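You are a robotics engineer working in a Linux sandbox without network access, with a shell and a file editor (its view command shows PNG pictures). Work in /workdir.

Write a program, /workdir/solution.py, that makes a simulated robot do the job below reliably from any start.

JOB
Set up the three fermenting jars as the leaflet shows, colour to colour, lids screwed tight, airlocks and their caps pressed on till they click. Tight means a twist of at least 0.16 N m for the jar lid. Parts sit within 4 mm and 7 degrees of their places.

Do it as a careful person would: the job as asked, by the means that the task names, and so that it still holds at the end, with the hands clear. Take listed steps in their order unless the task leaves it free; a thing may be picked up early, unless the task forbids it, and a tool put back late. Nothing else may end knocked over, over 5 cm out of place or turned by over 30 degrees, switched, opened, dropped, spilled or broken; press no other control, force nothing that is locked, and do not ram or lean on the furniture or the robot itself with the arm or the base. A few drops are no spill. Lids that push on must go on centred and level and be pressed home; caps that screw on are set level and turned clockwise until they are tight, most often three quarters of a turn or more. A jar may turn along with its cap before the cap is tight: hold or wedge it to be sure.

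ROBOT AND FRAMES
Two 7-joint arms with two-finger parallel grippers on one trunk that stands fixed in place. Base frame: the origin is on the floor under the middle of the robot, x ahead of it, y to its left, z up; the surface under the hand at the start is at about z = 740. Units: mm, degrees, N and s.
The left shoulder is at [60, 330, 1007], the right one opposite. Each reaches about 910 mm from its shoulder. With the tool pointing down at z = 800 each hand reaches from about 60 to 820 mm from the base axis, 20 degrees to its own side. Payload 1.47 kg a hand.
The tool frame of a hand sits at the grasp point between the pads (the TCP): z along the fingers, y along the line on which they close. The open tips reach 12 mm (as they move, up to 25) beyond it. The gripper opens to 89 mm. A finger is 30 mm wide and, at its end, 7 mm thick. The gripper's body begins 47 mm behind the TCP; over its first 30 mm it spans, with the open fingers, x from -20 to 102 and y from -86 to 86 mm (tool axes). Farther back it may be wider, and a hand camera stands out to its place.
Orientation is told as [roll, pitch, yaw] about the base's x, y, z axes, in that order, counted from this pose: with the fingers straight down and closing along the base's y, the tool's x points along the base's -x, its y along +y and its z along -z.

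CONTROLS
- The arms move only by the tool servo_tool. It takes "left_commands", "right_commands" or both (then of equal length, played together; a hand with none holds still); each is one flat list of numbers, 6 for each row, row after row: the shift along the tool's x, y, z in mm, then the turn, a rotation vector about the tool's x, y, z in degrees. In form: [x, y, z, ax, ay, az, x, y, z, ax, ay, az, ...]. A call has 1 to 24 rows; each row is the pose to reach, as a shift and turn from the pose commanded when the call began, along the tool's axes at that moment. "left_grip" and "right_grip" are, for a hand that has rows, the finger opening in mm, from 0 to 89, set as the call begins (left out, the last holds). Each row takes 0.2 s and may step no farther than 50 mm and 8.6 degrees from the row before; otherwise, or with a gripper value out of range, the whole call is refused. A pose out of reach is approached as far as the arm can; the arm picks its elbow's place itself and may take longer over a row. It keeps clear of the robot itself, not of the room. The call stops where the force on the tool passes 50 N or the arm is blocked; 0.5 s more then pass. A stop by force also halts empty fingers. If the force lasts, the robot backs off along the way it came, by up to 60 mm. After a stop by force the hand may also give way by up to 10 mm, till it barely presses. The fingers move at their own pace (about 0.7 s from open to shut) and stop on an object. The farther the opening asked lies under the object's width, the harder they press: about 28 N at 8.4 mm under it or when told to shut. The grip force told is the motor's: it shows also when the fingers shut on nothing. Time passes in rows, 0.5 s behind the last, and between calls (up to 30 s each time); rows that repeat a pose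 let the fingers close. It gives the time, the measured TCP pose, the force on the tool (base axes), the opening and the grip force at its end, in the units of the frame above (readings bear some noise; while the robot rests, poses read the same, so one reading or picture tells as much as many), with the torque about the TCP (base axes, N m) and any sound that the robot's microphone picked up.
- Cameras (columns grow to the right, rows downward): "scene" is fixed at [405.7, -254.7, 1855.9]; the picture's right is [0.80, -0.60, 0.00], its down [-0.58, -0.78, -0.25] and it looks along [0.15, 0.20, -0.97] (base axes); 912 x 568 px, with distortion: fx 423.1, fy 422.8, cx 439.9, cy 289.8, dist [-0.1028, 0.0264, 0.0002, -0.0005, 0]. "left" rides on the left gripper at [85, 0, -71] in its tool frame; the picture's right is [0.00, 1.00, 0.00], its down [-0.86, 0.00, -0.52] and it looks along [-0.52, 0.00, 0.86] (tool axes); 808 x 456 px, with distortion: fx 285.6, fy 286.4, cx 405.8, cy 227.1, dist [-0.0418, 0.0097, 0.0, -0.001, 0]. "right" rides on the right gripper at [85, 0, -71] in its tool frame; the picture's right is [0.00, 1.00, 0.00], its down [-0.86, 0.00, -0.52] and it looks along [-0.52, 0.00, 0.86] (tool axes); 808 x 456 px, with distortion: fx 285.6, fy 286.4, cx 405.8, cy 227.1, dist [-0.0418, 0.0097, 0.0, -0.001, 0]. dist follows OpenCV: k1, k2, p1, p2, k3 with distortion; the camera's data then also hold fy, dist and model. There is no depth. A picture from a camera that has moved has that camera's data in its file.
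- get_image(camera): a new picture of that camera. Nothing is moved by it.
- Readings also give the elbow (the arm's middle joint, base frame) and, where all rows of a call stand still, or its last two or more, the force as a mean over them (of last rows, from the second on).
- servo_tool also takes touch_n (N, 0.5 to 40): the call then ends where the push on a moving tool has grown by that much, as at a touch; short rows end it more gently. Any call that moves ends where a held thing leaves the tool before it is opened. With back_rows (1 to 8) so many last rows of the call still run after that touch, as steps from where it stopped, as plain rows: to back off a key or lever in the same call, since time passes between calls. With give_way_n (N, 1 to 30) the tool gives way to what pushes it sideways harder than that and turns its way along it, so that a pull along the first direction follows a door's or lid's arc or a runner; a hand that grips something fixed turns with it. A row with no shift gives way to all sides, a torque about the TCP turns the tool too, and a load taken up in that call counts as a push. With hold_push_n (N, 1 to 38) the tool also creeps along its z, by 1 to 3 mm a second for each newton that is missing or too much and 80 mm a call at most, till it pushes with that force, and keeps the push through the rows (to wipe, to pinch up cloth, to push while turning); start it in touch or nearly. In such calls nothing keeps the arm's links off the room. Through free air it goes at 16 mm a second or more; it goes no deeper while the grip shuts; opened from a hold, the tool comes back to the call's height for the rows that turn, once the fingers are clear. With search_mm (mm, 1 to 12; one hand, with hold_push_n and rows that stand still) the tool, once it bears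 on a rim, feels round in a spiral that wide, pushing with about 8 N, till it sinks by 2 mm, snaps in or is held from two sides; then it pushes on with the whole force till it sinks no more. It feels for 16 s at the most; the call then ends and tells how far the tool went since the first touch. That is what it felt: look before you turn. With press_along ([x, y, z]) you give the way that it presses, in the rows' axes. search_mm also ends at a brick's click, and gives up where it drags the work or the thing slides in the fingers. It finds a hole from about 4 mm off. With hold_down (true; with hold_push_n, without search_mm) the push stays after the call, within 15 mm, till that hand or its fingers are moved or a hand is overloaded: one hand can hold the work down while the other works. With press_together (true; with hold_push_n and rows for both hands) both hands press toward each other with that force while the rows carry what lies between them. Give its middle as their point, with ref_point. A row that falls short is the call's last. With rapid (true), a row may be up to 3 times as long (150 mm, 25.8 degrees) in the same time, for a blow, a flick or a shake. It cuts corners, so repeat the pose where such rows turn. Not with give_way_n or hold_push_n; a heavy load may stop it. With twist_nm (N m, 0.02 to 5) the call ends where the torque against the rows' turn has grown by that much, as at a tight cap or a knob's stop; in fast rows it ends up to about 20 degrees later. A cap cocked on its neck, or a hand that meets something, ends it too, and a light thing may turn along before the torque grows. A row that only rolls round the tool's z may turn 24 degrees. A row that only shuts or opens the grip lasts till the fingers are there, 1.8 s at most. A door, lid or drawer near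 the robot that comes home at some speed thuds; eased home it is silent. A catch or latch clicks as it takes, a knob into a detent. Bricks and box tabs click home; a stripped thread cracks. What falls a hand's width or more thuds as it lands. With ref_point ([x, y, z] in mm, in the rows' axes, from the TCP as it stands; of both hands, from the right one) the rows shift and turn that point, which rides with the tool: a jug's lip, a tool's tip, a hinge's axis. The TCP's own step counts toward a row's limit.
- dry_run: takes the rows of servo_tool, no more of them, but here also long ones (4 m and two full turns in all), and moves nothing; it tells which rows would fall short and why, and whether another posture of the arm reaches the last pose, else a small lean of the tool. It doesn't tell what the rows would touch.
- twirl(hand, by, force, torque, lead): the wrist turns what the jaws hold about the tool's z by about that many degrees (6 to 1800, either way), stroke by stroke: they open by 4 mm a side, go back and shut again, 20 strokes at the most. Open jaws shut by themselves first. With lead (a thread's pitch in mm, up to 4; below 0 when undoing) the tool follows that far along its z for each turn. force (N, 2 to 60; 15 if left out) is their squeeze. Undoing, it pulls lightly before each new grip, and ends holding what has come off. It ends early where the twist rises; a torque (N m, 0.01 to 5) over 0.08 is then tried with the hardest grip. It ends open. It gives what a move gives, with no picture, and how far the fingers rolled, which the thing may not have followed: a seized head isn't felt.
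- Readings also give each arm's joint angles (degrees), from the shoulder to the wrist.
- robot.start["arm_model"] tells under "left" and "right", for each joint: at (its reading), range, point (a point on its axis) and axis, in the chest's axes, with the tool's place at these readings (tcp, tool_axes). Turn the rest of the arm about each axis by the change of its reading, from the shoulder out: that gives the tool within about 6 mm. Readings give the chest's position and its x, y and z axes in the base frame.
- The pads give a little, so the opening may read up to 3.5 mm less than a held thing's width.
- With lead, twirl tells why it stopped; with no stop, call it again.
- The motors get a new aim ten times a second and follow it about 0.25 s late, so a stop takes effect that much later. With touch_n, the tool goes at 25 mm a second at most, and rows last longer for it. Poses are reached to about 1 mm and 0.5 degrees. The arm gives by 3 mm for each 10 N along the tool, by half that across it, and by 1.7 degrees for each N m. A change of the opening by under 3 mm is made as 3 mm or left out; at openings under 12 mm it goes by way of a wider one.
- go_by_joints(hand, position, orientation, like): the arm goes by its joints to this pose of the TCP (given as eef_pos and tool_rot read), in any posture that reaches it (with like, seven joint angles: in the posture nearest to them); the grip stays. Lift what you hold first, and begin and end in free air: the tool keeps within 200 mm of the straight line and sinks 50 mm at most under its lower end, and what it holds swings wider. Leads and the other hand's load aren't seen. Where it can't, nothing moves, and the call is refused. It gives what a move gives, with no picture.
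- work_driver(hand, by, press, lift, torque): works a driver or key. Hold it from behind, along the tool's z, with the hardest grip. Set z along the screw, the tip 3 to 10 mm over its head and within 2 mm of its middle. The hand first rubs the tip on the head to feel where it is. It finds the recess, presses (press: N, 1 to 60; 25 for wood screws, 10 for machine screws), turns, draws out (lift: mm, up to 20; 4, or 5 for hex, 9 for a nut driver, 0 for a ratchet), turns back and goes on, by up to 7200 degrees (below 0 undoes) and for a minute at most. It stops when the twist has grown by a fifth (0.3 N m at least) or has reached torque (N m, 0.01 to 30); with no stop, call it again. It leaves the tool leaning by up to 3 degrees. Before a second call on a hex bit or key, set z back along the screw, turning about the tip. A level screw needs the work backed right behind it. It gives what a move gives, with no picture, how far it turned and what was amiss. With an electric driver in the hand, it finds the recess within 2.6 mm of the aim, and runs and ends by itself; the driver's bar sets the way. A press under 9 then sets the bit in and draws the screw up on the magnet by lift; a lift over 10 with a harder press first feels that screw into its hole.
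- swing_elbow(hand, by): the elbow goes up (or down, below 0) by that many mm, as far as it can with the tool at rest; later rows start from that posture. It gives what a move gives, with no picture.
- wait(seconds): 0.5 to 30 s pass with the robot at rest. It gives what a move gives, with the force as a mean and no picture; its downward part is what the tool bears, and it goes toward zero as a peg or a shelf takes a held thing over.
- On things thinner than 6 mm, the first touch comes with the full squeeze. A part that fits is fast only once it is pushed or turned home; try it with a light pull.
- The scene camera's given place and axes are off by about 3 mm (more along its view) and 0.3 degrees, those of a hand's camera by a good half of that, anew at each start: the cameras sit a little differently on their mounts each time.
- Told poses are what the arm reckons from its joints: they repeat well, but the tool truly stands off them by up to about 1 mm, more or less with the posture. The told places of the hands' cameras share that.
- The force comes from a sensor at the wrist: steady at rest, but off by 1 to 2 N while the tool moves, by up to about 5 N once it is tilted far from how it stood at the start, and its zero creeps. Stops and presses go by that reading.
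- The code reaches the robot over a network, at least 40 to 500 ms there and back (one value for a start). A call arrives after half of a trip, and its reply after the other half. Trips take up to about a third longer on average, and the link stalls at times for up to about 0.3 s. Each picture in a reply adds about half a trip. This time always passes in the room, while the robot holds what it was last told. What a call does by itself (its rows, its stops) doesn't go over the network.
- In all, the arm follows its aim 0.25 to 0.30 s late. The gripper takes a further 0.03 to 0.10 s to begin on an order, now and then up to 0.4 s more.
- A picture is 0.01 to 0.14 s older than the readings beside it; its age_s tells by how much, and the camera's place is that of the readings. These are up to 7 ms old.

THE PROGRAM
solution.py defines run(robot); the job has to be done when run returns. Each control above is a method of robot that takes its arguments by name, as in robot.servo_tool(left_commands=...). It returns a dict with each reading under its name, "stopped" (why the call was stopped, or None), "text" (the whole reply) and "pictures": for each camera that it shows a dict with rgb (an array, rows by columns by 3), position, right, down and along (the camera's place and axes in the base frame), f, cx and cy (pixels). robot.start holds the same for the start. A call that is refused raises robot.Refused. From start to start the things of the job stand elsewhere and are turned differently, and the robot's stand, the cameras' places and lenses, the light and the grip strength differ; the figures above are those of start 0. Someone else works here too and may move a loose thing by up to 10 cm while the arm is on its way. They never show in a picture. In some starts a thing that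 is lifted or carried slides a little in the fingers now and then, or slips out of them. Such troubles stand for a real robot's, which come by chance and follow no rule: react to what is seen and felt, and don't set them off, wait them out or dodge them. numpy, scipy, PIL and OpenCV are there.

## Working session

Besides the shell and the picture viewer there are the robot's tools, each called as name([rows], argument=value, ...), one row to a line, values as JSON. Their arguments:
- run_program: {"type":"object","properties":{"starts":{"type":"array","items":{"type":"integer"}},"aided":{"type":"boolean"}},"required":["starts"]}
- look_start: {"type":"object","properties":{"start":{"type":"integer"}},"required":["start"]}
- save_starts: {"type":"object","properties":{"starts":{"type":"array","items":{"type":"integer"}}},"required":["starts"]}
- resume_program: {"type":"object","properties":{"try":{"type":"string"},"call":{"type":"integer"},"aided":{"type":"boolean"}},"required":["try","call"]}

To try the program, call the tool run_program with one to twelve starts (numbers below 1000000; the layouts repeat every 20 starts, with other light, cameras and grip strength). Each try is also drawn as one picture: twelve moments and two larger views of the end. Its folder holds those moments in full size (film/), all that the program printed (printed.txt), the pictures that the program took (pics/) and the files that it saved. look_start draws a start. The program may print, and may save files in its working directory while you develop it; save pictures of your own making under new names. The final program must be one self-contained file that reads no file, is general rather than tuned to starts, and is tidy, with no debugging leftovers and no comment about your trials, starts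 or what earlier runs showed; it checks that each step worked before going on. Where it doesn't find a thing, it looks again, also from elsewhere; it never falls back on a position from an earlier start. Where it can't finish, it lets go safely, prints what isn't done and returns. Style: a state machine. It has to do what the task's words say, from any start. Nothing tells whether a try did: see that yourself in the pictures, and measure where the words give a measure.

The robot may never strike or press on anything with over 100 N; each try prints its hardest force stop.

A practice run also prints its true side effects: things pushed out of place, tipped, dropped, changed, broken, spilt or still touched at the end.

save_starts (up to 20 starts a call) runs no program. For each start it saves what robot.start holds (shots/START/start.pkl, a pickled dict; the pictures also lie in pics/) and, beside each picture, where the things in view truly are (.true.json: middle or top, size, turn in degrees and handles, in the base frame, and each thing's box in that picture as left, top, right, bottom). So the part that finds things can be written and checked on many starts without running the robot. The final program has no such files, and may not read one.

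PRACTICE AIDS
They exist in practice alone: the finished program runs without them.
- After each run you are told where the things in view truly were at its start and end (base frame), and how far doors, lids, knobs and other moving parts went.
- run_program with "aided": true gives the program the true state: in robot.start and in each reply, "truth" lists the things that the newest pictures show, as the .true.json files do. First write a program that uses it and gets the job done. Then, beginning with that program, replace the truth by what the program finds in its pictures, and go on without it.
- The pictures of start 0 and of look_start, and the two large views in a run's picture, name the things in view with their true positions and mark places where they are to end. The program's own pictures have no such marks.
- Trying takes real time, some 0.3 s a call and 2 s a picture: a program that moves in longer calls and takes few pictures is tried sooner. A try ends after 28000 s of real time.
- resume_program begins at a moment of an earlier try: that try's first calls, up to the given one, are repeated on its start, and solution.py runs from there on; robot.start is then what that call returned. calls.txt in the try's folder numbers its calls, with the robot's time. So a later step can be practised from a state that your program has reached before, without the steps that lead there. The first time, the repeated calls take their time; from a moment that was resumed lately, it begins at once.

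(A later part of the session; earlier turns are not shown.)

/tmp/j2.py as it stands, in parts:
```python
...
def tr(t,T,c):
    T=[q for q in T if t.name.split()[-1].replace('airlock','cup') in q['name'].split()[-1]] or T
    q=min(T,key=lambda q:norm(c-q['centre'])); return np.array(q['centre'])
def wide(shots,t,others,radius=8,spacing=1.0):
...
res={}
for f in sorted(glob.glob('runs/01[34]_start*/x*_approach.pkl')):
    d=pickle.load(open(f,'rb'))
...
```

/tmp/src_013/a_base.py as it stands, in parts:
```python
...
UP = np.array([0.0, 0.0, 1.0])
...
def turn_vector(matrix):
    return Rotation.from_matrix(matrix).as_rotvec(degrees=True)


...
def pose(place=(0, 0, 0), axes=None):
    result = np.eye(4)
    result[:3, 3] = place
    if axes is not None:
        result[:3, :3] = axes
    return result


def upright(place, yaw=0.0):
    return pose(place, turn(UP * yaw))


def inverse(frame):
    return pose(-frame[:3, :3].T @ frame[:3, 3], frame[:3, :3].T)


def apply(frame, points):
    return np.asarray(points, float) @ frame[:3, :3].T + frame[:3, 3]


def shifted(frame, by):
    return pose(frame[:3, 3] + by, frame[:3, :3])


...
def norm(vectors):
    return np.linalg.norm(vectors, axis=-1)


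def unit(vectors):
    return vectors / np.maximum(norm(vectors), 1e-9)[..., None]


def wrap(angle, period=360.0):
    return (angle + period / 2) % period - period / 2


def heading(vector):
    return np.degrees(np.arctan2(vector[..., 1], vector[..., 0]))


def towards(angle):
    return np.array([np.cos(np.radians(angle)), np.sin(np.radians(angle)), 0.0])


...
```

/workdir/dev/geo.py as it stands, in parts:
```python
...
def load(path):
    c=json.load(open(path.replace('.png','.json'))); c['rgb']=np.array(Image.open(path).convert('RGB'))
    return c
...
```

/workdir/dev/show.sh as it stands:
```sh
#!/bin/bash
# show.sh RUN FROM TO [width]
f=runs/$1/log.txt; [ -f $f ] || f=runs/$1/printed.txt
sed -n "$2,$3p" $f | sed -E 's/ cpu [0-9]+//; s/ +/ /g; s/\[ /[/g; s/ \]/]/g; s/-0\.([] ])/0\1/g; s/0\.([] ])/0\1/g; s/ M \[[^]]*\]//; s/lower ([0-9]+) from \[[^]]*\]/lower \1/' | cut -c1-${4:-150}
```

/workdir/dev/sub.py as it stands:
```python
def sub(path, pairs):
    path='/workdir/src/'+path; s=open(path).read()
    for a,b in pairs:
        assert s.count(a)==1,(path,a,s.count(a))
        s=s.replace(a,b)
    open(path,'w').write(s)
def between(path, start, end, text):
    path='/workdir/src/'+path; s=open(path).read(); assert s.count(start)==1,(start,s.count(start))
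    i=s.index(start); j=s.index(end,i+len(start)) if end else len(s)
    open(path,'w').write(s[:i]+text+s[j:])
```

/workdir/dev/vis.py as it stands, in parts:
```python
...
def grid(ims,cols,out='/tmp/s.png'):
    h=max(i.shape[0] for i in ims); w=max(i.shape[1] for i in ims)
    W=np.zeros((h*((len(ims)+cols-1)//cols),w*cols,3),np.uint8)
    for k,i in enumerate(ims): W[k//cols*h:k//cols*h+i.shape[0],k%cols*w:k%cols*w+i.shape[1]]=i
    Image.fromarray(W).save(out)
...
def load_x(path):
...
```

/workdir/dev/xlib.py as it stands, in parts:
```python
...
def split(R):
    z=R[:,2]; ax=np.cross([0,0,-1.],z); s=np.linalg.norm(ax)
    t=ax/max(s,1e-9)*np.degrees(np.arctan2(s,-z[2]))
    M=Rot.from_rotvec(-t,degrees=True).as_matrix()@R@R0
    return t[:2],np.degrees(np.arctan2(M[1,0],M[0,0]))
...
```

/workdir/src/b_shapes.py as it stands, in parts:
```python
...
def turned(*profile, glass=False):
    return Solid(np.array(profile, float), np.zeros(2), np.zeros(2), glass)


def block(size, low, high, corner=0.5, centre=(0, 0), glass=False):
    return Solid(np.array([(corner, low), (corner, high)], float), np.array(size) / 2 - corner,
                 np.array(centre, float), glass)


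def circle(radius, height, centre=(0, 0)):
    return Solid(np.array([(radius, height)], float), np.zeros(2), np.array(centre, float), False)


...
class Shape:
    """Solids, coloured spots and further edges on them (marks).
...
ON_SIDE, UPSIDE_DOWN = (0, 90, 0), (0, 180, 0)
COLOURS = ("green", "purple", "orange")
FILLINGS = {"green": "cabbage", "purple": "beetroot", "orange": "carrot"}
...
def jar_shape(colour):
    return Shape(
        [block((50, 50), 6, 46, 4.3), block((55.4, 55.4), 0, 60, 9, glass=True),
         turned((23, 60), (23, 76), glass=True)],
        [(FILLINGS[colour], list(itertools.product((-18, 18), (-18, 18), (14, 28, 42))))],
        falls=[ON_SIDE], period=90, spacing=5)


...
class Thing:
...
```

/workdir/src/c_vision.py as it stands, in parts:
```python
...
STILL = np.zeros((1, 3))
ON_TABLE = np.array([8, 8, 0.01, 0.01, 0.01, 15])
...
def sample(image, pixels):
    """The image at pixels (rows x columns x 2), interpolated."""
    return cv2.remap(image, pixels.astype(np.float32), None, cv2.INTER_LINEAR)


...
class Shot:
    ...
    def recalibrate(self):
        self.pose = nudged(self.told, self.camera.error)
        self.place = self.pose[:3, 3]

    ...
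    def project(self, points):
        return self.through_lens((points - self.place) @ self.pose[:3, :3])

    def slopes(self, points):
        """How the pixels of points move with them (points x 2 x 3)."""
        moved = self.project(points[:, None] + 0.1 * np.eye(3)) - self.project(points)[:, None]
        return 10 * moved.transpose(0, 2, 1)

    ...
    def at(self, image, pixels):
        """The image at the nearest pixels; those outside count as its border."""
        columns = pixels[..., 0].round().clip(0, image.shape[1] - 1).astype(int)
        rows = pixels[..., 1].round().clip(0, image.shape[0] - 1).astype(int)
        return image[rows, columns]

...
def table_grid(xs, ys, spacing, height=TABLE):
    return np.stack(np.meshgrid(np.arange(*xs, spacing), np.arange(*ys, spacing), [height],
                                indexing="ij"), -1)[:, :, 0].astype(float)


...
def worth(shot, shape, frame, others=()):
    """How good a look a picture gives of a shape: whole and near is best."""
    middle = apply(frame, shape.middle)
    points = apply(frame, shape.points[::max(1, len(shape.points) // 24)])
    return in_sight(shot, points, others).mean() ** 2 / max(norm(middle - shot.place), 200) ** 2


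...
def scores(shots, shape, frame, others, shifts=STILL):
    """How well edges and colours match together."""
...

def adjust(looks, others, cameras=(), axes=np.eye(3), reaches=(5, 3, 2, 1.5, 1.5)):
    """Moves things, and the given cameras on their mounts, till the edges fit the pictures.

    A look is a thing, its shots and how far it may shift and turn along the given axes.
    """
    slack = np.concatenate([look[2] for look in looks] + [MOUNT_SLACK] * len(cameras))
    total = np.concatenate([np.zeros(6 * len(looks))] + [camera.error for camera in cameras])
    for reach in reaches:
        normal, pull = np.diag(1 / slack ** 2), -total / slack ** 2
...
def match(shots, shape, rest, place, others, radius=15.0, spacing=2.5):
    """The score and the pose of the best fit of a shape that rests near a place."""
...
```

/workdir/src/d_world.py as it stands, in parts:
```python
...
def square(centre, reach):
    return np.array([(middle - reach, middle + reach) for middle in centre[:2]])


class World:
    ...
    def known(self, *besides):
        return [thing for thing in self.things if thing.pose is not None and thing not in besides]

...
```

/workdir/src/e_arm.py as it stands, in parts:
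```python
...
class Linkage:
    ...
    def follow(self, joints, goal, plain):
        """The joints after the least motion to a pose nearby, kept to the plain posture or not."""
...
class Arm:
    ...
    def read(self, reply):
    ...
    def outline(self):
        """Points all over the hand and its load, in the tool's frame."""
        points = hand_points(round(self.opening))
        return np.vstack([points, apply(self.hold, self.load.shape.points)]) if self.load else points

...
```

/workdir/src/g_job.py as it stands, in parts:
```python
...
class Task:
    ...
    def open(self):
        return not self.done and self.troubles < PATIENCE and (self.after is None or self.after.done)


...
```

```bash
cd /workdir; export OMP_NUM_THREADS=1; cat > /tmp/jset.py <<'E'
exec(open('/tmp/j2.py').read().split('res={}')[0])
def jar_cases(kinds=('approach',),runs='01[34]_start*',maxd=330):
    for run in sorted(glob.glob('runs/'+runs)):
        fs=sorted(glob.glob(run+'/x*.pkl'))
        if len(fs)<20: continue
        cal={}
        for f in fs[16:]:
            d=pickle.load(open(f,'rb')); cal.setdefault(d['side'],(d['error'],d['colours']))
            if len(cal)==2: break
        first=pickle.load(open([f for f in fs if 'approach' in f][0],'rb'))
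        for f in fs[:45]:
            if f.split('_')[-1][:-4] not in kinds: continue
            d=pickle.load(open(f,'rb'))
            if not d['truth'] or d['side'] not in cal: continue
            if d['state']!='survey' and d['part'] not in (3,4,5): continue
            shot,w,d=load_x(f)
            if d['state']=='survey':
                shot.camera.error,shot.camera.table_colours=cal[d['side']]; shot.recalibrate()
                for t,p in zip(w.things,first['poses']): t.pose=p
            for i,t in enumerate(w.jars):
                if d['state']!='survey' and t is not d['part']: continue
                q=[q for q in d['truth'] if q['name']==t.name]
                if not q or t.pose is None or q[0]['tilt']>1: continue
                P=upright(np.array(q[0]['centre'])-38*UP,q[0]['yaw'])
                if norm(P[:3,3]-t.pose[:3,3])>12 or norm(P[:3,3]-shot.place)>maxd or worth(shot,t.shape,P,w.known(t))<0.6/maxd**2: continue
                yield f,shot,w,t,P,COLOURS[i]
def variant(colour,fill=(50,6,46,4.3),body=(55.4,60,9),neck=(23,60),marks=()):
    return Shape([block((fill[0],)*2,*fill[1:]),block((body[0],)*2,0,*body[1:],glass=True),turned(neck,(neck[0],76),glass=True)],
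        [(FILLINGS[colour], list(itertools.product((-18, 18), (-18, 18), (14, 28, 42))))],[circle(*m) for m in marks],period=90,spacing=5)
def err(t,P):
    return norm((t.pose-P)[:2,3]), abs(wrap(heading(t.pose[:3,0])-heading(P[:3,0]),90))
E
cat > /tmp/j5.py <<'E'
exec(open('/tmp/jset.py').read())
rs=np.arange(16,32,0.25); zs=np.arange(-2,82,0.5)
acc={k:np.zeros((len(zs),len(rs))) for k in ('circle','square')}; n=0
def resp(shot,P,T):
    px=shot.project(P); al=unit(shot.project(P+0.2*T)-px); x,y=al[...,1],-al[...,0]
    g=shot.at(shot.grain,px).astype(float)
    return g[...,0]*(x*x-y*y)+g[...,1]*2*x*y
for f,shot,w,t,p,c in jar_cases(('approach','survey','verify')):
    n+=1
    ang=np.arange(0,360,10); out=np.array([towards(a) for a in ang]); tan=np.cross(UP,out)
    P=rs[None,:,None,None]*out[None,None]+zs[:,None,None,None]*UP
    acc['circle']+=resp(shot,apply(p,P),tan@p[:3,:3].T).mean(-1)
    out=np.array([towards(a) for a in (0,90,180,270) for s in range(7)]); tan=np.cross(UP,out); s=np.tile(np.linspace(-17,17,7),4)
    P=rs[None,:,None,None]*out[None,None]+zs[:,None,None,None]*UP+tan*s[:,None]
    acc['square']+=resp(shot,apply(p,P),tan@p[:3,:3].T).mean(-1)
ims=[]; print(n)
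for k in acc:
    a=acc[k]/n; print(k,a.max())
    im=cv2.applyColorMap(np.uint8(255*(a/0.55).clip(0,1)),cv2.COLORMAP_TURBO)[::-1,:,::-1]
    im=cv2.resize(im,None,fx=7,fy=5,interpolation=cv2.INTER_NEAREST)
    for z in range(0,82,5): cv2.putText(im,str(z),(2,int((zs[-1]-z)/0.5*5)+7),0,0.4,(255,255,255),1)
    for r in range(18,32,2): cv2.putText(im,'|'+str(r),(int((r-16)/0.25*7)+2,im.shape[0]-3),0,0.4,(255,255,255),1)
    ims.append(im)
    from scipy.ndimage import maximum_filter
    for i,j in zip(*np.nonzero((a==maximum_filter(a,7))&(a>0.2))): print('  r',rs[j],'z',zs[i],round(a[i,j],2))
grid(ims,2)
E
python3 /tmp/j5.py
```

```text
102
circle 0.5005651505957082
  r 31.75 z 38.5 0.38
  r 25.0 z 52.5 0.44
  r 21.25 z 58.0 0.45
  r 27.25 z 61.0 0.46
  r 23.75 z 66.0 0.48
  r 20.25 z 73.5 0.49
  r 22.5 z 77.0 0.5
square 0.565229820541838
  r 30.25 z 14.5 0.47
  r 30.0 z 39.5 0.57
  r 26.25 z 45.0 0.56
  r 26.75 z 60.5 0.55
  r 22.5 z 75.5 0.38
```

View /tmp/s.png

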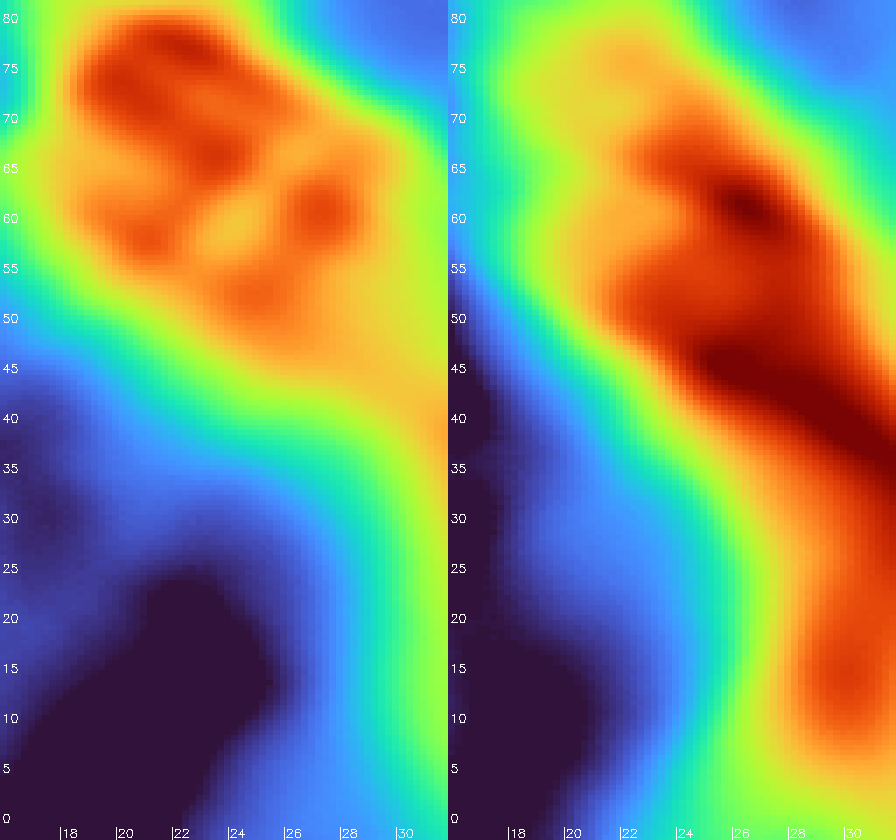

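```bash
cd /workdir; export OMP_NUM_THREADS=1; cat > /tmp/j6.py <<'E'
exec(open('/tmp/jset.py').read())
V={'old':{},
 'a':dict(neck=(23.2,66),marks=[(20,75),(27.3,61)]),
 'b':dict(neck=(23.2,66),marks=[(20,75)]),
 'c':dict(neck=(23.2,66),marks=[(20,75),(27.3,61),(21,58)]),
 'd':dict(neck=(23.2,66),body=(55.4,60,6),marks=[(20,75),(27.3,61)]),
 'e':dict(neck=(23.2,66),body=(55.4,59,7),fill=(51,4,45.5,4.3),marks=[(20,75)]),
 'f':dict(neck=(23.2,66),body=(56,59,7),fill=(51,12,45.5,4.3),marks=[(20,75),(27.3,61)]),
 'g':dict(neck=(23.2,66)),
 }
R={k:[] for k in V}; rng=np.random.default_rng(0)
for f,shot,w,t,P,c in jar_cases(('approach','verify')):
    start=P@upright(np.r_[rng.normal(0,2,2),0],rng.normal(0,4)); others=w.known(t)
    for k,v in V.items():
        u=Thing('u',variant(c,**v)); u.pose=start
        trial,s=wide([shot],u,others)
        u.pose=P; adjust([(u,[shot],ON_TABLE)],others)
        R[k].append((*err(trial,P),s,*err(u,P)))
for k,v in R.items(): v=np.array(v); print(k,len(v),'rms',np.sqrt((v**2).mean(0)),'max',v.max(0),'min',v[:,2].min().round(2))
E
python3 /tmp/j6.py
```

```text
old 86 rms [2.01 2.39 0.41 0.71 0.91] max [7.15 9.36 0.51 1.58 3.27] min 0.29
a 86 rms [1.38 2.65 0.42 0.72 0.97] max [4.28 8.66 0.52 1.49 3.8 ] min 0.3
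b 86 rms [1.31 2.41 0.42 0.75 0.93] max [4.33 9.46 0.53 1.58 3.63] min 0.3
c 86 rms [1.27 2.84 0.41 0.67 1.02] max [4.15 9.34 0.54 1.34 3.75] min 0.3
d 86 rms [1.42 2.93 0.41 0.67 0.83] max [4.44 9.66 0.52 1.33 2.82] min 0.3
e 86 rms [1.26 2.59 0.42 0.72 0.85] max [4.24 6.02 0.54 1.52 3.14] min 0.31
f 86 rms [1.35 3.16 0.42 0.66 1.06] max [ 4.22 10.14  0.53  1.24  3.11] min 0.3
g 86 rms [1.56 2.55 0.41 0.69 0.98] max [4.45 8.94 0.52 1.5  3.7 ] min 0.29
```

```bash
cd /workdir; export OMP_NUM_THREADS=1; cat > /tmp/j7.py <<'E'
exec(open('/tmp/jset.py').read())
V={'old':{},
 'e':dict(neck=(23.2,66),body=(55.4,59,7),fill=(51,4,45.5,4.3),marks=[(20,75)]),
 'd':dict(neck=(23.2,66),body=(55.4,60,6),marks=[(20,75),(27.3,61)]),
 }
def sharp(shots,shape,frame,others,shifts,sat):
    tot=np.zeros(len(shifts)); n=20
    for shot in shots:
        L=outline(shot,shape,frame,others)
        px=L.pixels+np.einsum("pij,sj->spi",shot.slopes(L.points),shifts)
        ch=norm(sample(shot.tones,px+0.7*L.normals)-sample(shot.tones,px-0.7*L.normals))
        t=L.normals[:,::-1]*(1,-1)
        al=norm(sample(shot.tones,px+0.7*t)-sample(shot.tones,px-0.7*t))
        tot+=((ch**2-al**2)/(ch**2+al**2+sat**2)).sum(1); n+=len(L.points)
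    return tot/n
def wide2(shots,t,others,sat,radius=7,spacing=0.7):
    shape=t.shape
    shifts=table_grid((-radius,radius+.1),(-radius,radius+.1),spacing,0).reshape(-1,3)
    about=pose(t.middle)
    frames=[about@upright(0,y)@inverse(about)@t.pose for y in range(-12,13,2)]
    table=np.array([sharp(shots,shape,f,others,shifts,sat) for f in frames])
    i,j=np.unravel_index(table.argmax(),table.shape)
    trial=Thing('t',shape); trial.pose=shifted(frames[i],shifts[j])
    e0=trial.pose
    adjust([(trial,shots,ON_TABLE)],others,reaches=(2,1.5,1.5))
    return trial,table.max()
R={}; rng=np.random.default_rng(0)
for f,shot,w,t,P,c in jar_cases(('approach','verify')):
    start=P@upright(np.r_[rng.normal(0,2,2),0],rng.normal(0,4)); others=w.known(t)
    for k,v in V.items():
      for sat in (3,8):
        u=Thing('u',variant(c,**v)); u.pose=start
        trial,s=wide2([shot],u,others,sat)
        R.setdefault((k,sat),[]).append((*err(trial,P),s))
for k,v in R.items(): v=np.array(v); print(k,len(v),'rms',np.sqrt((v**2).mean(0)),'max',v.max(0),'min',v[:,2].min().round(2))
E
python3 /tmp/j7.py
```

```text
('old', 3) 86 rms [1.61 1.01 0.54] max [6.37 3.11 0.62] min 0.47
('old', 8) 86 rms [1.45 0.76 0.4 ] max [5.74 3.09 0.48] min 0.3
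('e', 3) 86 rms [1.1  1.66 0.56] max [2.47 4.82 0.64] min 0.48
('e', 8) 86 rms [1.09 1.95 0.41] max [2.47 6.47 0.5 ] min 0.29
('d', 3) 86 rms [1.16 1.62 0.55] max [2.65 5.51 0.63] min 0.49
('d', 8) 86 rms [1.13 1.57 0.4 ] max [2.65 5.49 0.49] min 0.31
```

```bash
cd /workdir; export OMP_NUM_THREADS=1; cat > /tmp/j8.py <<'E'
exec(open('/tmp/j7.py').read().split('R={}')[0])
cases=[]
for f,shot,w,t,P,c in jar_cases(('approach','verify','survey')):
    shot.picture={k:v for k,v in shot.picture.items() if k!='rgb'}; shot.likeness={}; shot.tones=shot.tones.copy()
    others=[o for o in w.known(t) if norm(o.middle-t.middle)<200]
    u=Thing('u',variant(c,**V['d'])); u.pose=P; adjust([(u,[shot],ON_TABLE)],others)
    cases.append([shot,u.pose,others,P])
def mk(p): return variant('green',fill=p[0:4],body=p[4:7],neck=p[7:9],marks=[p[9:11],p[11:13],p[13:15]])
p=np.array([50,6,46,4.3, 55.4,60,8, 23.2,66, 20,75, 27.3,61, 21,58.])
def total(p):
    sh=mk(p); return np.mean([sharp([s],sh,f,o,STILL,5)[0] for s,f,o,_ in cases])
best=total(p); print(len(cases),best)
for it in range(3):
    for i in range(len(p)):
        st=(1.5 if i in(1,3,6) else 0.7)/(1+it*0.5)
        for sg in (1,-1):
            moved=False
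            while True:
                q=p.copy(); q[i]+=sg*st
                v=total(q)
                if v>best: best,p,moved=v,q,True
                else: break
            if moved: break
    sh=mk(p); E=[]
    for c in cases:
        u=Thing('u',sh); u.pose=c[1]; adjust([(u,[c[0]],ON_TABLE)],c[2],reaches=(2,1.5,1.5)); c[1]=u.pose; E.append(err(u,c[3]))
    best=total(p); print(it,round(best,3),p,np.sqrt(np.mean(np.square(E),0)),flush=True)
E
timeout 570 python3 /tmp/j8.py
```

```text
102 0.4537103082511197
0 0.48 [50.   6.  45.3  2.8 55.4 59.3  8.  23.2 67.4 20.  75.  27.3 61.7 20.3 58. ] [0.9 0.8]
1 0.487 [50.    7.   45.3   2.8  55.4  58.83  9.   23.2  67.4  20.   74.53 27.3  61.7  20.3  57.53] [0.99 0.81]
2 0.493 [50.    6.25 45.3   3.55 55.75 58.83  9.   23.2  67.4  20.   74.53 27.3  61.7  20.65 56.83] [1.04 0.82]
```

```bash
cd /workdir; export OMP_NUM_THREADS=1; cat > /tmp/j9.py <<'E'
exec(open('/tmp/j7.py').read().split('R={}')[0])
B=dict(fill=(50,6,45.5,3.5),body=(55.5,59.3,9),neck=(23.2,67))
V={'1':dict(B,marks=[(20,75),(27.3,61.5)]),'2':dict(B,marks=[(20,75)]),'3':dict(B,marks=[(20,75),(27.3,61.5),(20.5,57.5)]),'4':B,
 '5':dict(fill=(50,6,46,4.3),body=(55.4,60,9),neck=(23,66),marks=[(20,75)]),'6':dict(fill=(50,6,46,4.3),body=(55.4,60,9),neck=(23,66),marks=[(20,75),(27.3,61)])}
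R={}; rng=np.random.default_rng(0)
for f,shot,w,t,P,c in jar_cases(('approach','verify')):
    start=P@upright(np.r_[rng.normal(0,2,2),0],rng.normal(0,4)); others=w.known(t)
    for k,v in V.items():
        u=Thing('u',variant(c,**v)); u.pose=start
        trial,s=wide2([shot],u,others,6)
        R.setdefault(k,[]).append((*err(trial,P),s))
for k,v in R.items(): v=np.array(v); print(k,len(v),'rms',np.sqrt((v**2).mean(0)),'max',v.max(0),'min',v[:,2].min().round(2))
E
timeout 570 python3 /tmp/j9.py
```

```text
1 86 rms [1.06 0.75 0.48] max [2.55 2.54 0.56] min 0.39
2 86 rms [1.07 0.7  0.48] max [2.46 2.51 0.57] min 0.39
3 86 rms [1.07 0.93 0.47] max [2.59 4.38 0.54] min 0.38
4 86 rms [1.17 0.76 0.47] max [3.47 2.76 0.55] min 0.37
5 86 rms [1.11 0.95 0.47] max [2.59 3.18 0.56] min 0.38
6 86 rms [1.15 0.8  0.47] max [2.71 2.4  0.56] min 0.39
```

```bash
cd /workdir; export OMP_NUM_THREADS=1; python3 - <<'E'
exec(open('dev/sub.py').read())
sub('b_shapes.py',[("""        [block((50, 50), 6, 46, 4.3), block((55.4, 55.4), 0, 60, 9, glass=True),
         turned((23, 60), (23, 76), glass=True)],
        [(FILLINGS[colour], list(itertools.product((-18, 18), (-18, 18), (14, 28, 42))))],
        falls=[ON_SIDE], period=90, spacing=5)""","""        [block((50, 50), 6, 45.5, 3.5), block((55.5, 55.5), 0, 59.3, 9, glass=True),
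         turned((23.2, 67), (23.2, 76), glass=True)],
        [(FILLINGS[colour], list(itertools.product((-18, 18), (-18, 18), (14, 28, 42))))],
        [circle(20, 75)], falls=[ON_SIDE], period=90, spacing=5)""")])
sub('c_vision.py',[("""def adjust(looks,""","""def snap(thing, shots, others):
    \"\"\"Shifts and turns a thing a little on the table, to where its edges are sharpest.\"\"\"
    shifts, about = table_grid((-7, 7.1), (-7, 7.1), 0.7, 0).reshape(-1, 3), pose(thing.middle)
    yaws = range(-12, 13, 2) if thing.shape.period or thing.pose[2, 2] < 0.99 else [0]
    frames = [about @ upright(0, yaw) @ inverse(about) @ thing.pose for yaw in yaws]
    table, counts = np.zeros((len(frames), len(shifts))), np.full((len(frames), 1), 20)
    for (index, frame), shot in itertools.product(enumerate(frames), shots):
        line = outline(shot, thing.shape, frame, others)
        if len(line.points):
            pixels = line.pixels + np.einsum("pij,sj->spi", shot.slopes(line.points), shifts)
            across, along = (norm(sample(shot.tones, pixels + step) - sample(shot.tones, pixels - step)) ** 2
                             for step in (0.7 * line.normals, line.normals[:, ::-1] * (0.7, -0.7)))
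            table[index] += ((across - along) / (across + along + 36)).sum(1)
            counts[index] += len(line.points)
    turn_index, shift_index = np.unravel_index((table / counts).argmax(), table.shape)
    thing.pose = shifted(frames[turn_index], shifts[shift_index])
    adjust([(thing, shots, ON_TABLE)], others, reaches=(2, 1.5, 1.5))


def adjust(looks,""")])
E
cat > /tmp/j10.py <<'E'
exec(open('/tmp/j2.py').read().split('res={}')[0])
res={}
for f in sorted(glob.glob('runs/01[34]_start*/x*_approach.pkl')):
    d=pickle.load(open(f,'rb'))
    if not d['truth'] or d['part'] is None: continue
    shot,w,d=load_x(f); t=d['part']
    if t.pose is None: continue
    ok=w.follow(t,[shot])
    if not ok: continue
    trial=Thing('t',t.shape); trial.pose=t.pose; t0=time.time(); snap(trial,[shot],w.known(t)); dt=time.time()-t0
    s=scores([shot],t.shape,trial.pose,w.known(t))[0]
    c=tr(t,d['truth'],t.middle)
    e0,e1=norm((c-t.middle)[:2]),norm((c-trial.middle)[:2])
    if min(e0,e1)>12: continue
    k=t.name.split()[-1]; res.setdefault(k,[]).append((e0,e1,t.score,s,dt))
    if abs(e0-e1)>0.8: print(f[5:26],t.name,f'{e0:.1f} {t.score:.2f} -> {e1:.1f} {s:.2f}  dyaw {turn_vector(trial.pose[:3,:3]@t.pose[:3,:3].T)[2]:.1f} tipped {t.tipped:.0f}')
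for k,v in res.items(): v=np.array(v); print(k,len(v),v.mean(0),v[:,:2].max(0),v[:,2:4].min(0))
E
python3 /tmp/j10.py
```

```text
013_start7/x018_appro cabbage jar 0.4 0.41 -> 1.3 0.42  dyaw 1.9 tipped 0
013_start8/x053_appro weight 2.4 0.39 -> 1.5 0.40  dyaw -0.0 tipped 0
014_start10/x020_appr beetroot jar 6.0 0.28 -> 0.4 0.45  dyaw -5.9 tipped 0
014_start10/x021_appr beetroot jar 4.9 0.35 -> 1.1 0.46  dyaw -3.6 tipped 0
014_start10/x039_appr cabbage jar 4.6 0.36 -> 0.9 0.38  dyaw -9.9 tipped 0
014_start7/x050_appro green airlock 2.9 0.22 -> 1.0 0.43  dyaw -0.1 tipped 0
014_start9/x020_appro beetroot jar 2.4 0.39 -> 0.2 0.48  dyaw -5.8 tipped 0
jar 46 [1.24 0.91 0.4  0.41 0.17] [5.98 1.81] [0.27 0.3 ]
weight 50 [0.99 0.97 0.51 0.51 0.01] [3.78 3.27] [0.31 0.3 ]
slate 17 [0.86 0.85 0.5  0.5  0.09] [1.71 1.71] [0.39 0.38]
tamper 19 [0.73 0.73 0.43 0.43 0.02] [1.57 1.55] [0.22 0.22]
lid 24 [0.92 0.92 0.57 0.57 0.01] [2.15 2.15] [0.48 0.48]
airlock 22 [1.55 1.5  0.41 0.42 0.11] [7.66 7.71] [0.22 0.36]
bell 36 [0.84 0.85 0.5  0.5  0.01] [1.92 1.92] [0.42 0.42]
cap 11 [0.64 0.64 0.6  0.6  0.01] [1.02 0.98] [0.55 0.55]
```

```bash
cd /workdir; python3 - <<'E'
import glob,re,collections
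R=collections.defaultdict(list)
for f in sorted(glob.glob('runs/01[34]_*/printed.txt')):
    cur=None
    for l in open(f):
        m=re.match(r'== \d+ cpu \d+ (.*?) at .* w ([\d.]+)',l)
        if m: cur=(m[1].split()[-1],float(m[2]))
        m=re.match(r'\s+\d+ grasp .* o ([\d.]+)',l)
        if m: R[cur].append(float(m[1]))
for k,v in R.items(): print(k,len(v),min(v),sorted(v)[len(v)//2],sorted(v)[-3:])
E
grep -h "measure.*airlock" runs/01[34]_*/printed.txt | grep -v "0\.[3-9]. moved.*true-est \[ *-\?[01]\.[0-9]* \+-\?[01]\." | cut -c1-150 | head -20; grep -n "cap" runs/014_start8/printed.txt | head -60 | cut -c1-170
```

```text
None 92 5.9 33.9 [56.5, 56.8, 57.0]
('jar', 55.4) 25 55.9 56.1 [57.6, 58.1, 58.3]
('weight', 13.8) 24 13.4 13.9 [14.1, 14.1, 14.1]
('lid', 52.0) 24 49.9 51.5 [52.1, 52.1, 52.2]
('airlock', 33.6) 32 32.8 33.9 [34.1, 34.1, 34.1]
('bell', 18.8) 26 18.4 18.9 [18.9, 18.9, 18.9]
('cap', 39.4) 24 38.7 39.2 [39.7, 39.7, 39.7]
('slate', 5.8) 9 5.9 6.0 [6.1, 6.1, 6.1]
('tamper', 24.0) 11 23.2 23.7 [23.7, 23.9, 24.0]
('slate', 45.6) 2 46.1 46.1 [46.1, 46.1]
('tamper', 18.0) 2 17.9 17.9 [17.9, 17.9]
      x127 measure purple airlock True 0.43 moved [ 1.2  0.9 -0. ] [-0.  -0.  -0.7]
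      x48 measure orange airlock True 0.41 moved [-0.6 -1.1  0. ] [ 0.   0.  -0.7]
      x51 measure purple airlock True 0.47 moved [ 0.4 -0.8 -0. ] [-0.   0.   0.2]
      x58 measure orange airlock True 0.40 moved [ 0.3  1.5 -0. ] [-0.  0. -0.]
      x61 measure purple airlock True 0.25 moved [0.8 0.6 0.1] [ 0.  0. -0.]
      x67 measure orange airlock True 0.45 moved [0.1 0.2 0. ] [-0.  0. -0.]
      x71 measure purple airlock False 0.08 moved [0. 0. 0.] [0. 0. 0.]
      x48 measure orange airlock False 0.19 moved [0. 0. 0.] [0. 0. 0.]
      x105 measure orange airlock True 0.33 moved [-1.2  1.2 -0. ] [-0.   0.  -0.3]
      x106 measure green airlock True 0.29 moved [ 0.3  0.  -0.1] [-0.  0.  0.] true-est [-0.1 -1.1 -0. ]
      x109 measure green airlock False 0.14 moved [0. 0. 0.] [0. 0. 0.] true-est [-0.1 -1.3 -0.1]
      x52 measure green airlock False 0.07 moved [0. 0. 0.] [0. 0. 0.] true-est [-2.1 -2.1 -0. ] tilt 90
      x55 measure purple airlock True 0.48 moved [ 0.4  1.  -0. ] [ 0.  -0.  -0.5]
      x60 measure orange airlock True 0.31 moved [-0.3  0.6 -0. ] [ 0.  -0.  -0.6]
      x62 measure orange airlock True 0.42 moved [-2.  -0.6  0. ] [-0.  -0.  -0.5]
      x66 measure green airlock True 0.27 moved [ 0.2  0.1 -0.1] [-0.  0.  0.] true-est [ 0.6  0.6 -0.1]
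      x69 measure purple airlock True 0.35 moved [-0.8  0.9  0.1] [-0.  0. -0.]
      x72 measure orange airlock True 0.31 moved [ 0.6 -0.1 -0.1] [-0.  0.  0.]
      x75 measure green airlock False 0.10 moved [0. 0. 0.] [0. 0. 0.] true-est [ 0.6  0.7 -0.1]
      x79 measure purple airlock False 0.08 moved [0. 0. 0.] [0. 0. 0.]
5:      seek rack [ 725. -355.] 0.62; cabbage jar [738. -47.] 0.38; beetroot jar [610. 169.] 0.35; carrot jar -; weight [540. 276.] 0.65; weight [470. 195.] 0.60; weight 
138:      x48 measure orange cap False 0.12 moved [0. 0. 0.] [0. 0. 0.]
139:      seek orange cap -
229:== 718 cpu 26 green cap at [ 841.1 -472.5  745.7] -> green airlock: right w 39.4 cost 1.4 leans [30, 30] psi [-6, 24]
230:      x67 measure green cap True 0.60 moved [-0.7  0.9  0. ] [0. 0. 0.] true-est [ 0.7 -0.5  0.2]
235:      x68 in hand green cap [-0.8  0.1  0.9  0.  -0.2  0. ] score 0.49 true-est [0.  0.1 1.5]
239:      x69 in hand green cap [ 0.2 -0.  -0.2  0.  -0.4  0. ] score 0.47 true-est [0.8 0.5 1.1] tilt 1
243:      x70 in hand green cap [-0.7 -0.   0.7  0.  -0.6  0. ] score 0.48 true-est [0.1 0.1 2. ]
247:      x71 in hand green cap [ 0.3 -0.  -0.2  0.  -0.5  0. ] score 0.50 true-est [0.8 0.5 2.2]
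251:Trouble: the green cap does not go in
254:      x75 in hand green cap [ 0.1 -0.  -0.4 -0.  -0.3 -0. ] score 0.51 true-est [0.9 0.1 1.8] tilt 4
258:      x76 in hand green cap [ 0.   0.  -0.2  0.   0.1  0. ] score 0.54 true-est [0.7 0.5 1.9] tilt 3
262:      x77 in hand green cap [-0.1  0.  -0.5  0.  -0.1  0. ] score 0.54 true-est [ 0.9 -0.4  1.9] tilt 8
266:      x78 in hand green cap [-0.1  0.  -0.4  0.   0.2  0. ] score 0.49 true-est [0.3 0.7 1.9] tilt 6
270:Trouble: the green cap does not go in
273:      x82 in hand green cap [ 0.4 -0.  -0.1  0.  -0.7  0. ] score 0.54 true-est [0.8 0.1 2. ] tilt 1
277:      x83 measure green cap True 0.46 moved [0.2 0.  0.2] [-0.  0.  0.] true-est [1.4 1.4 4.9] tilt 19
282:      x84 measure green cap True 0.58 moved [-0.6 -0.6  0.5] [0. 0. 0.] true-est [0.9 0.2 0.5]
287:      x85 sits green cap True 0.56 true-est [1. 1. 0.]
289:== 864 cpu 30 purple cap at [ 485.7 -456.3  745.7] -> purple airlock: right w 39.4 cost 0.1 leans [0, 0] psi [2, -4]
290:      x86 measure purple cap True 0.65 moved [ 0.1 -0.1  0. ] [0. 0. 0.]
295:      x87 in hand purple cap [-0.1 -0.  -0.2  0.  -0.7  0. ] score 0.49
299:      x88 measure purple cap True 0.56 moved [-0.1  0.2  0.4] [0. 0. 0.]
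304:      x89 sits purple cap True 0.56
306:== 904 cpu 31 orange cap at [ 810.4 -333.   745.7] -> orange airlock: right w 39.4 cost 0.5 leans [15, 15] psi [0, -15]
307:      x90 measure orange cap True 0.54 moved [-0.1  0.1 -0. ] [ 0. -0.  0.]
312:      x91 in hand orange cap [ 0.2 -0.   0.3  0.  -0.6  0. ] score 0.52
317:      x92 sits orange cap True 0.60
342:      x101 sits green cap True 0.66 true-est [0.9 0.6 0. ]
343:      x101 sits purple cap True 0.67
344:      x101 sits orange cap True 0.59
```

```bash
cd /workdir; dev/show.sh 014_start8 229 320 170; for s in 1 3 4 5 7 9 10; do echo S$s; grep -A2 "in hand .* cap" runs/014_start$s/printed.txt | grep "lower 12" | sed -E 's/ +/ /g; s/from \[[^]]*\]//; s/ M \[.*//' | cut -c1-120; done
```

```text
== 718 green cap at [841.1 -472.5 745.7] -> green airlock: right w 39.4 cost 1.4 leans [30, 30] psi [-6, 24]
 x67 measure green cap True 0.60 moved [-0.7 0.9 0] [0 0 0] true-est [0.7 -0.5 0.2]
 722 approach r [836.4 -471.9 833.8] yaw 165 lean 30 o 52.8 j [-7, 56, -4, 67, 1, 28, 6]
 lower 5 to [0.2 0.6 -0.5] touch False F [-0.1 -0.5 -0.1] o 52.8
 729 grasp r [837.3 -470 770.4] yaw 165 lean 30 o 39.1 j [-7, 62, -5, 66, 1, 22, 7]
 736 carry r [544.1 7.5 941.7] yaw -126 lean 30 o 39.1 j [6, 10, 28, 122, 15, 22, -34]
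 x68 in hand green cap [-0.8 0.1 0.9 0 -0.2 0] score 0.49 true-est [0 0.1 1.5]
 x68 measure green airlock False 0.03 moved [0 0 0] [0 0 0] true-est [0.5 0.8 -0.1]
 lower 12 to [1.1 0.6 7.8] touch False part-goal [1.4 0.7 -0.2] F [-2.5 -1.3 10.7] o 39.1
 743 seat r [542.1 4.9 937.8] yaw -126 lean 30 o 39.1 j [6, 10, 28, 123, 16, 21, -35]
 x69 in hand green cap [0.2 0 -0.2 0 -0.4 0] score 0.47 true-est [0.8 0.5 1.1] tilt 1
 x69 measure green airlock False 0.04 moved [0 0 0] [0 0 0] true-est [0.8 0.7 -0.1]
 lower 12 to [1.4 0.2 7.9] touch False part-goal [1.3 0.9 0] F [-1.4 -1.1 10.4] o 39.1
 750 seat r [541.8 5.2 936.9] yaw -126 lean 31 o 39.1 j [5, 10, 29, 123, 17, 20, -36]
 x70 in hand green cap [-0.7 0 0.7 0 -0.6 0] score 0.48 true-est [0.1 0.1 2.]
 x70 measure green airlock False 0.03 moved [0 0 0] [0 0 0] true-est [0.6 0.7 -0.1]
 lower 12 to [0.4 1.4 6.9] touch False part-goal [0.8 0.3 -1.1] F [-0.7 -0.1 9.1] o 39.1
 756 seat r [542. 3.7 939.3] yaw -126 lean 31 o 39.1 j [5, 10, 29, 123, 18, 20, -36]
 x71 in hand green cap [0.3 0 -0.2 0 -0.5 0] score 0.50 true-est [0.8 0.5 2.2]
 x71 measure green airlock False 0.04 moved [0 0 0] [0 0 0] true-est [0.6 -0.3 -0.1] tilt 1
 lower 12 to [1.1 1.5 7.3] touch False part-goal [2.2 2.8 -0.6] F [-1.9 -1. 9.1] o 39.1
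 x74 measure green airlock True 0.45 moved [0.6 0.1 0.2] [0 0 0] true-est [0.6 -0.3 -0.3]
Trouble: the green cap does not go in
 780 recover r [532.7 -67.7 992.2] yaw -31 lean 0 o 39.1 j [0, 15, 33, 97, -8, 71, -114]
 785 carry r [541.7 6.4 945.3] yaw -156 lean 32 o 39.1 j [17, 8, 18, 124, -25, 19, 32]
 x75 in hand green cap [0.1 0 -0.4 0 -0.3 0] score 0.51 true-est [0.9 0.1 1.8] tilt 4
 x75 measure green airlock False 0.03 moved [0 0 0] [0 0 0] true-est [1. 0.2 -0.1]
 lower 12 to [1. 0.9 7.2] touch False part-goal [-0.4 0.7 -0.8] F [-0.1 -1. 8.3] o 39.1
 792 seat r [539. 6. 938.] yaw -156 lean 32 o 39.1 j [17, 8, 18, 125, -27, 18, 34]
 x76 in hand green cap [0 0 -0.2 0 0.1 0] score 0.54 true-est [0.7 0.5 1.9] tilt 3
 x76 measure green airlock False 0.07 moved [0 0 0] [0 0 0] true-est [1. 0 -0.1]
 lower 12 to [1.1 0.6 13.9] touch True part-goal [2.5 0 5.9] F [-0.2 0.1 0] o 38.8
 798 seat r [543.1 5.1 944.6] yaw -156 lean 32 o 38.8 j [17, 8, 18, 124, -25, 19, 32]
 x77 in hand green cap [-0.1 0 -0.5 0 -0.1 0] score 0.54 true-est [0.9 -0.4 1.9] tilt 8
 x77 measure green airlock False 0.03 moved [0 0 0] [0 0 0] true-est [0.9 -0.2 -0.1]
 lower 12 to [1.6 0.4 7.3] touch False part-goal [1.4 2.2 -0.7] F [-1.5 -1.8 9.7] o 38.8
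 805 seat r [542. 8.1 937.3] yaw -156 lean 32 o 38.8 j [17, 9, 18, 124, -27, 18, 34]
 x78 in hand green cap [-0.1 0 -0.4 0 0.2 0] score 0.49 true-est [0.3 0.7 1.9] tilt 6
 x78 measure green airlock False 0.02 moved [0 0 0] [0 0 0] true-est [-0.1 0.1 -0.1]
 lower 12 to [0 0.7 14.6] touch True part-goal [-0.7 -0.7 6.7] F [0 0 -0.3] o 38.8
 x81 measure green airlock True 0.39 moved [-0.1 0.3 0.2] [0 0 0] true-est [0.7 -0.7 -0.3]
Trouble: the green cap does not go in
 827 recover r [532.3 -68.1 992.] yaw -31 lean 0 o 38.8 j [0, 15, 33, 97, -9, 71, -114]
 832 carry r [542.6 6.9 943.9] yaw -141 lean 32 o 38.8 j [11, 8, 24, 125, -2, 15, -4]
 x82 in hand green cap [0.4 0 -0.1 0 -0.7 0] score 0.54 true-est [0.8 0.1 2.] tilt 1
 x82 measure green airlock False 0.03 moved [0 0 0] [0 0 0] true-est [1.2 -0.1 -0.1]
 lower 12 to [1.3 2.3 10] touch True part-goal [3.6 3.2 2.1] F [-0.4 0.4 0.9] o 38.8
 837 seat r [545.3 8.9 924.8] yaw -141 lean 33 o 38.8 j [12, 11, 23, 127, -5, 10, -2]
 x83 measure green cap True 0.46 moved [0.2 0 0.2] [0 0 0] true-est [1.4 1.4 4.9] tilt 19
 lower 5 to [-0.6 0.6 12.7] touch True F [0.1 0 1.9] o 16.0
 * ['stopped in row 2 (right hand): the force on the tool passed its limit at 50 N (the readings are from after the stop); the commanded pose is now the me']
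Trouble: the right hand was stopped (stopped in row 2 (right hand): the force on the tool passed its limit at 50 N (the readings are from after the stop); the commanded p
 850 recover r [545.2 9.7 1003.1] yaw -141 lean 0 o 16.0 j [18, 25, 23, 80, -10, 77, 2]
 x84 measure green cap True 0.58 moved [-0.6 -0.6 0.5] [0 0 0] true-est [0.9 0.2 0.5]
 lower 5 to [0.5 0.5 5.6] touch True F [-0.3 -0.3 1.3] o 16.0
 * ['heard: snap']
 lower 28 to [0.7 0.8 26.9] touch True F [-1.7 -1.4 2.9] o 16.0
 862 press r [545.4 7.9 968.7] yaw -141 lean 0 o 16.0 j [17, 25, 22, 85, -10, 71, 2]
 x85 sits green cap True 0.56 true-est [1. 1. 0]
 864 verify r [545.3 7.7 972.6] yaw -141 lean 0 o 16.0 j [17, 25, 22, 85, -10, 72, 2]
== 864 purple cap at [485.7 -456.3 745.7] -> purple airlock: right w 39.4 cost 0.1 leans [0, 0] psi [2, -4]
 x86 measure purple cap True 0.65 moved [0.1 -0.1 0] [0 0 0]
 869 approach r [486.8 -456.4 830.7] yaw 165 lean 0 o 52.8 j [-13, 7, -3, 133, 1, 40, -3]
 lower 5 to [0.4 0 -0.2] touch False F [0.2 -0.2 0.3] o 52.8
 875 grasp r [486.3 -456.3 766.5] yaw 165 lean 0 o 38.8 j [-13, 16, -3, 134, 2, 30, -3]
 882 carry r [537.9 -67.3 939.5] yaw -156 lean 0 o 38.8 j [12, 16, 18, 102, -6, 63, 8]
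 x87 in hand purple cap [-0.1 0 -0.2 0 -0.7 0] score 0.49
 x87 measure purple airlock False 0.09 moved [0 0 0] [0 0 0]
 lower 12 to [0.5 0.5 9.4] touch True part-goal [0.6 0.5 1.4] F [-0.6 -0.8 1.1] o 38.8
 887 seat r [538.9 -67.2 919.9] yaw -156 lean 1 o 38.8 j [12, 17, 18, 104, -6, 59, 9]
 x88 measure purple cap True 0.56 moved [-0.1 0.2 0.4] [0 0 0]
 lower 5 to [0.1 1.1 5.6] touch True F [-0.6 -0.7 1.3] o 16.0
 * ['heard: snap']
 lower 28 to [3.2 1.4 26.9] touch True F [-0.6 -0.7 2.7] o 16.0
 902 press r [541. -66. 969.1] yaw -156 lean 1 o 16.0 j [13, 15, 18, 98, -5, 67, 8]
 x89 sits purple cap True 0.56
 904 verify r [540.8 -66.2 973.] yaw -156 lean 1 o 16.0 j [13, 15, 18, 98, -5, 67, 8]
== 904 orange cap at [810.4 -333. 745.7] -> orange airlock: right w 39.4 cost 0.5 leans [15, 15] psi [0, -15]
 x90 measure orange cap True 0.54 moved [-0.1 0.1 0] [0 0 0]
 908 approach r [812.1 -333. 834.7] yaw 180 lean 15 o 52.8 j [-3, 56, 5, 59, -5, 50, 2]
 lower 5 to [0 -0.6 0.4] touch False F [0 -0.4 0] o 52.8
 915 grasp r [811.6 -333.1 770.3] yaw 180 lean 15 o 39.1 j [-3, 61, 5, 61, -5, 43, 2]
 920 carry r [532.4 -142. 941.4] yaw -172 lean 15 o 39.1 j [10, 0, 13, 127, -6, 39, 19]
 x91 in hand orange cap [0.2 0 0.3 0 -0.6 0] score 0.52
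 x91 measure orange airlock True 0.33 moved [-0.2 -0.1 0] [0 0 0]
 * ['heard: snap']
 lower 12 to [1.2 0.4 8.4] touch True part-goal [1.4 0.4 0.4] F [0.3 -0.7 -0.1] o 39.1
 925 seat r [532.8 -142.4 922.4] yaw -172 lean 16 o 39.1 j [10, 1, 13, 129, -8, 35, 20]
 x92 sits orange cap True 0.60
 930 verify r [531.8 -142.4 974.] yaw -172 lean 0 o 48.1 j [10, 7, 12, 108, -2, 65, 15]
== 930 slate at [737.3 247.7 769.9] -> stand: left w 5.8 cost 0.8 leans [15, 15] psi [90, 106]
 x93 measure slate True 0.52 moved [0.2 0.4 0] [0 0 -0.5] true-est [-0.5 0.9 0.1]
S1
 lower 12  to [1.5 1.1 9.5] touch True part-goal [1.6 1.2 1.5] F [0. 0.4 0.9]
 lower 12  to [1.4 0.2 9. ] touch True part-goal [1.6 0.3 1. ] F [-0.1 0.2 1.1]
 lower 12  to [1.5 0.6 9.4] touch True part-goal [1.7 0.5 1.4] F [0. 0.3 1.2]
S3
 lower 12  to [0.7 0.7 9.4] touch False part-goal [1. 1. 1.4] F [-1.7 -1.5 10.2]
 lower 12  to [0.5 0.6 9.5] touch False part-goal [0.4 1.4 1.4] F [-0.1 -1.4 9.6]
 lower 12  to [ 0.6 0.4 16.1] touch True part-goal [ 0.8 -0.6 8.1] F [ 0.3 -0.4 0.2]
 lower 12  to [ 1.2 1.1 12.7] touch True part-goal [2.2 2.3 4.7] F [ 0.3 -1.4 1.3]
 lower 12  to [0.4 0.4 9. ] touch False part-goal [0. 1. 1.] F [-1.3 -3.1 10.8]
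 lower 12  to [0.6 0.9 9.1] touch False part-goal [ 0.9 -0.1 1.1] F [-1.7 -1.2 9.7]
 lower 12  to [ 2.5 0.3 13.9] touch True part-goal [3.6 1.5 5.9] F [ 0. -0.5 0.2]
 lower 12  to [0.7 0.3 7.7] touch False part-goal [-0.6 0.1 -0.3] F [-2.3 -3. 11.9]
 lower 12  to [ 1.1 1.8 12.6] touch True part-goal [2.6 1.1 4.6] F [ 0.1 -1.3 0.6]
S4
 lower 12  to [0.8 0.4 9.4] touch True part-goal [1.1 0.4 1.4] F [-0.3 0.1 1.9]
 lower 12  to [ 0.7 -0. 7.3] touch True part-goal [ 0.8 0.1 -0.7] F [-0.3 -0.8 1.1]
S5
 lower 12  to [1.1 0.2 9.2] touch True part-goal [1.5 0.2 1.2] F [-0.9 -0.4 0.6]
 lower 12  to [1.2 0.1 9.5] touch True part-goal [1.3 0.1 1.5] F [-0.8 -0.3 0.7]
 lower 12  to [ 1. -0.3 9. ] touch True part-goal [ 1.2 -0.1 1. ] F [-0.9 -0.3 0.9]
S7
 lower 12  to [0.4 1.1 9.4] touch True part-goal [0.6 1.2 1.4] F [-1.2 0.1 -0.4]
 lower 12  to [ 0.7 1. 12.9] touch True part-goal [0.9 1. 4.9] F [ 0.1 0.8 -0.7]
 lower 12  to [1.1 0. 9.7] touch True part-goal [1.3 0.3 1.7] F [-0.8 0.6 -0.4]
S9
 lower 12  to [1.2 0.3 9.1] touch True part-goal [1.2 0.3 1.1] F [-0.8 -0.3 1.1]
 lower 12  to [0.6 0.6 9.6] touch True part-goal [0.6 0.7 1.6] F [-0.1 0.2 0.5]
S10
 lower 12  to [1. 0.7 9.2] touch True part-goal [1.3 0.7 1.2] F [-0.9 -1.1 0.4]
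 lower 12  to [1.1 0.7 9.6] touch True part-goal [1.4 0.7 1.6] F [-0.3 -0.5 0.5]
 lower 12  to [0.5 0.7 9. ] touch False part-goal [0.6 0.8 1. ] F [-2.5 -1.6 10.2]
 lower 12  to [1.1 1.2 7.6] touch False part-goal [ 0.9 1.9 -0.4] F [-1.8 -2.4 8.9]
 lower 12  to [0.9 1.2 9. ] touch False part-goal [1.1 0.3 1. ] F [-3. -1.2 10.5]
 lower 12  to [ 1.3 0. 11.6] touch True part-goal [2.3 1.1 3.6] F [-0.4 -0.5 0.5]
```

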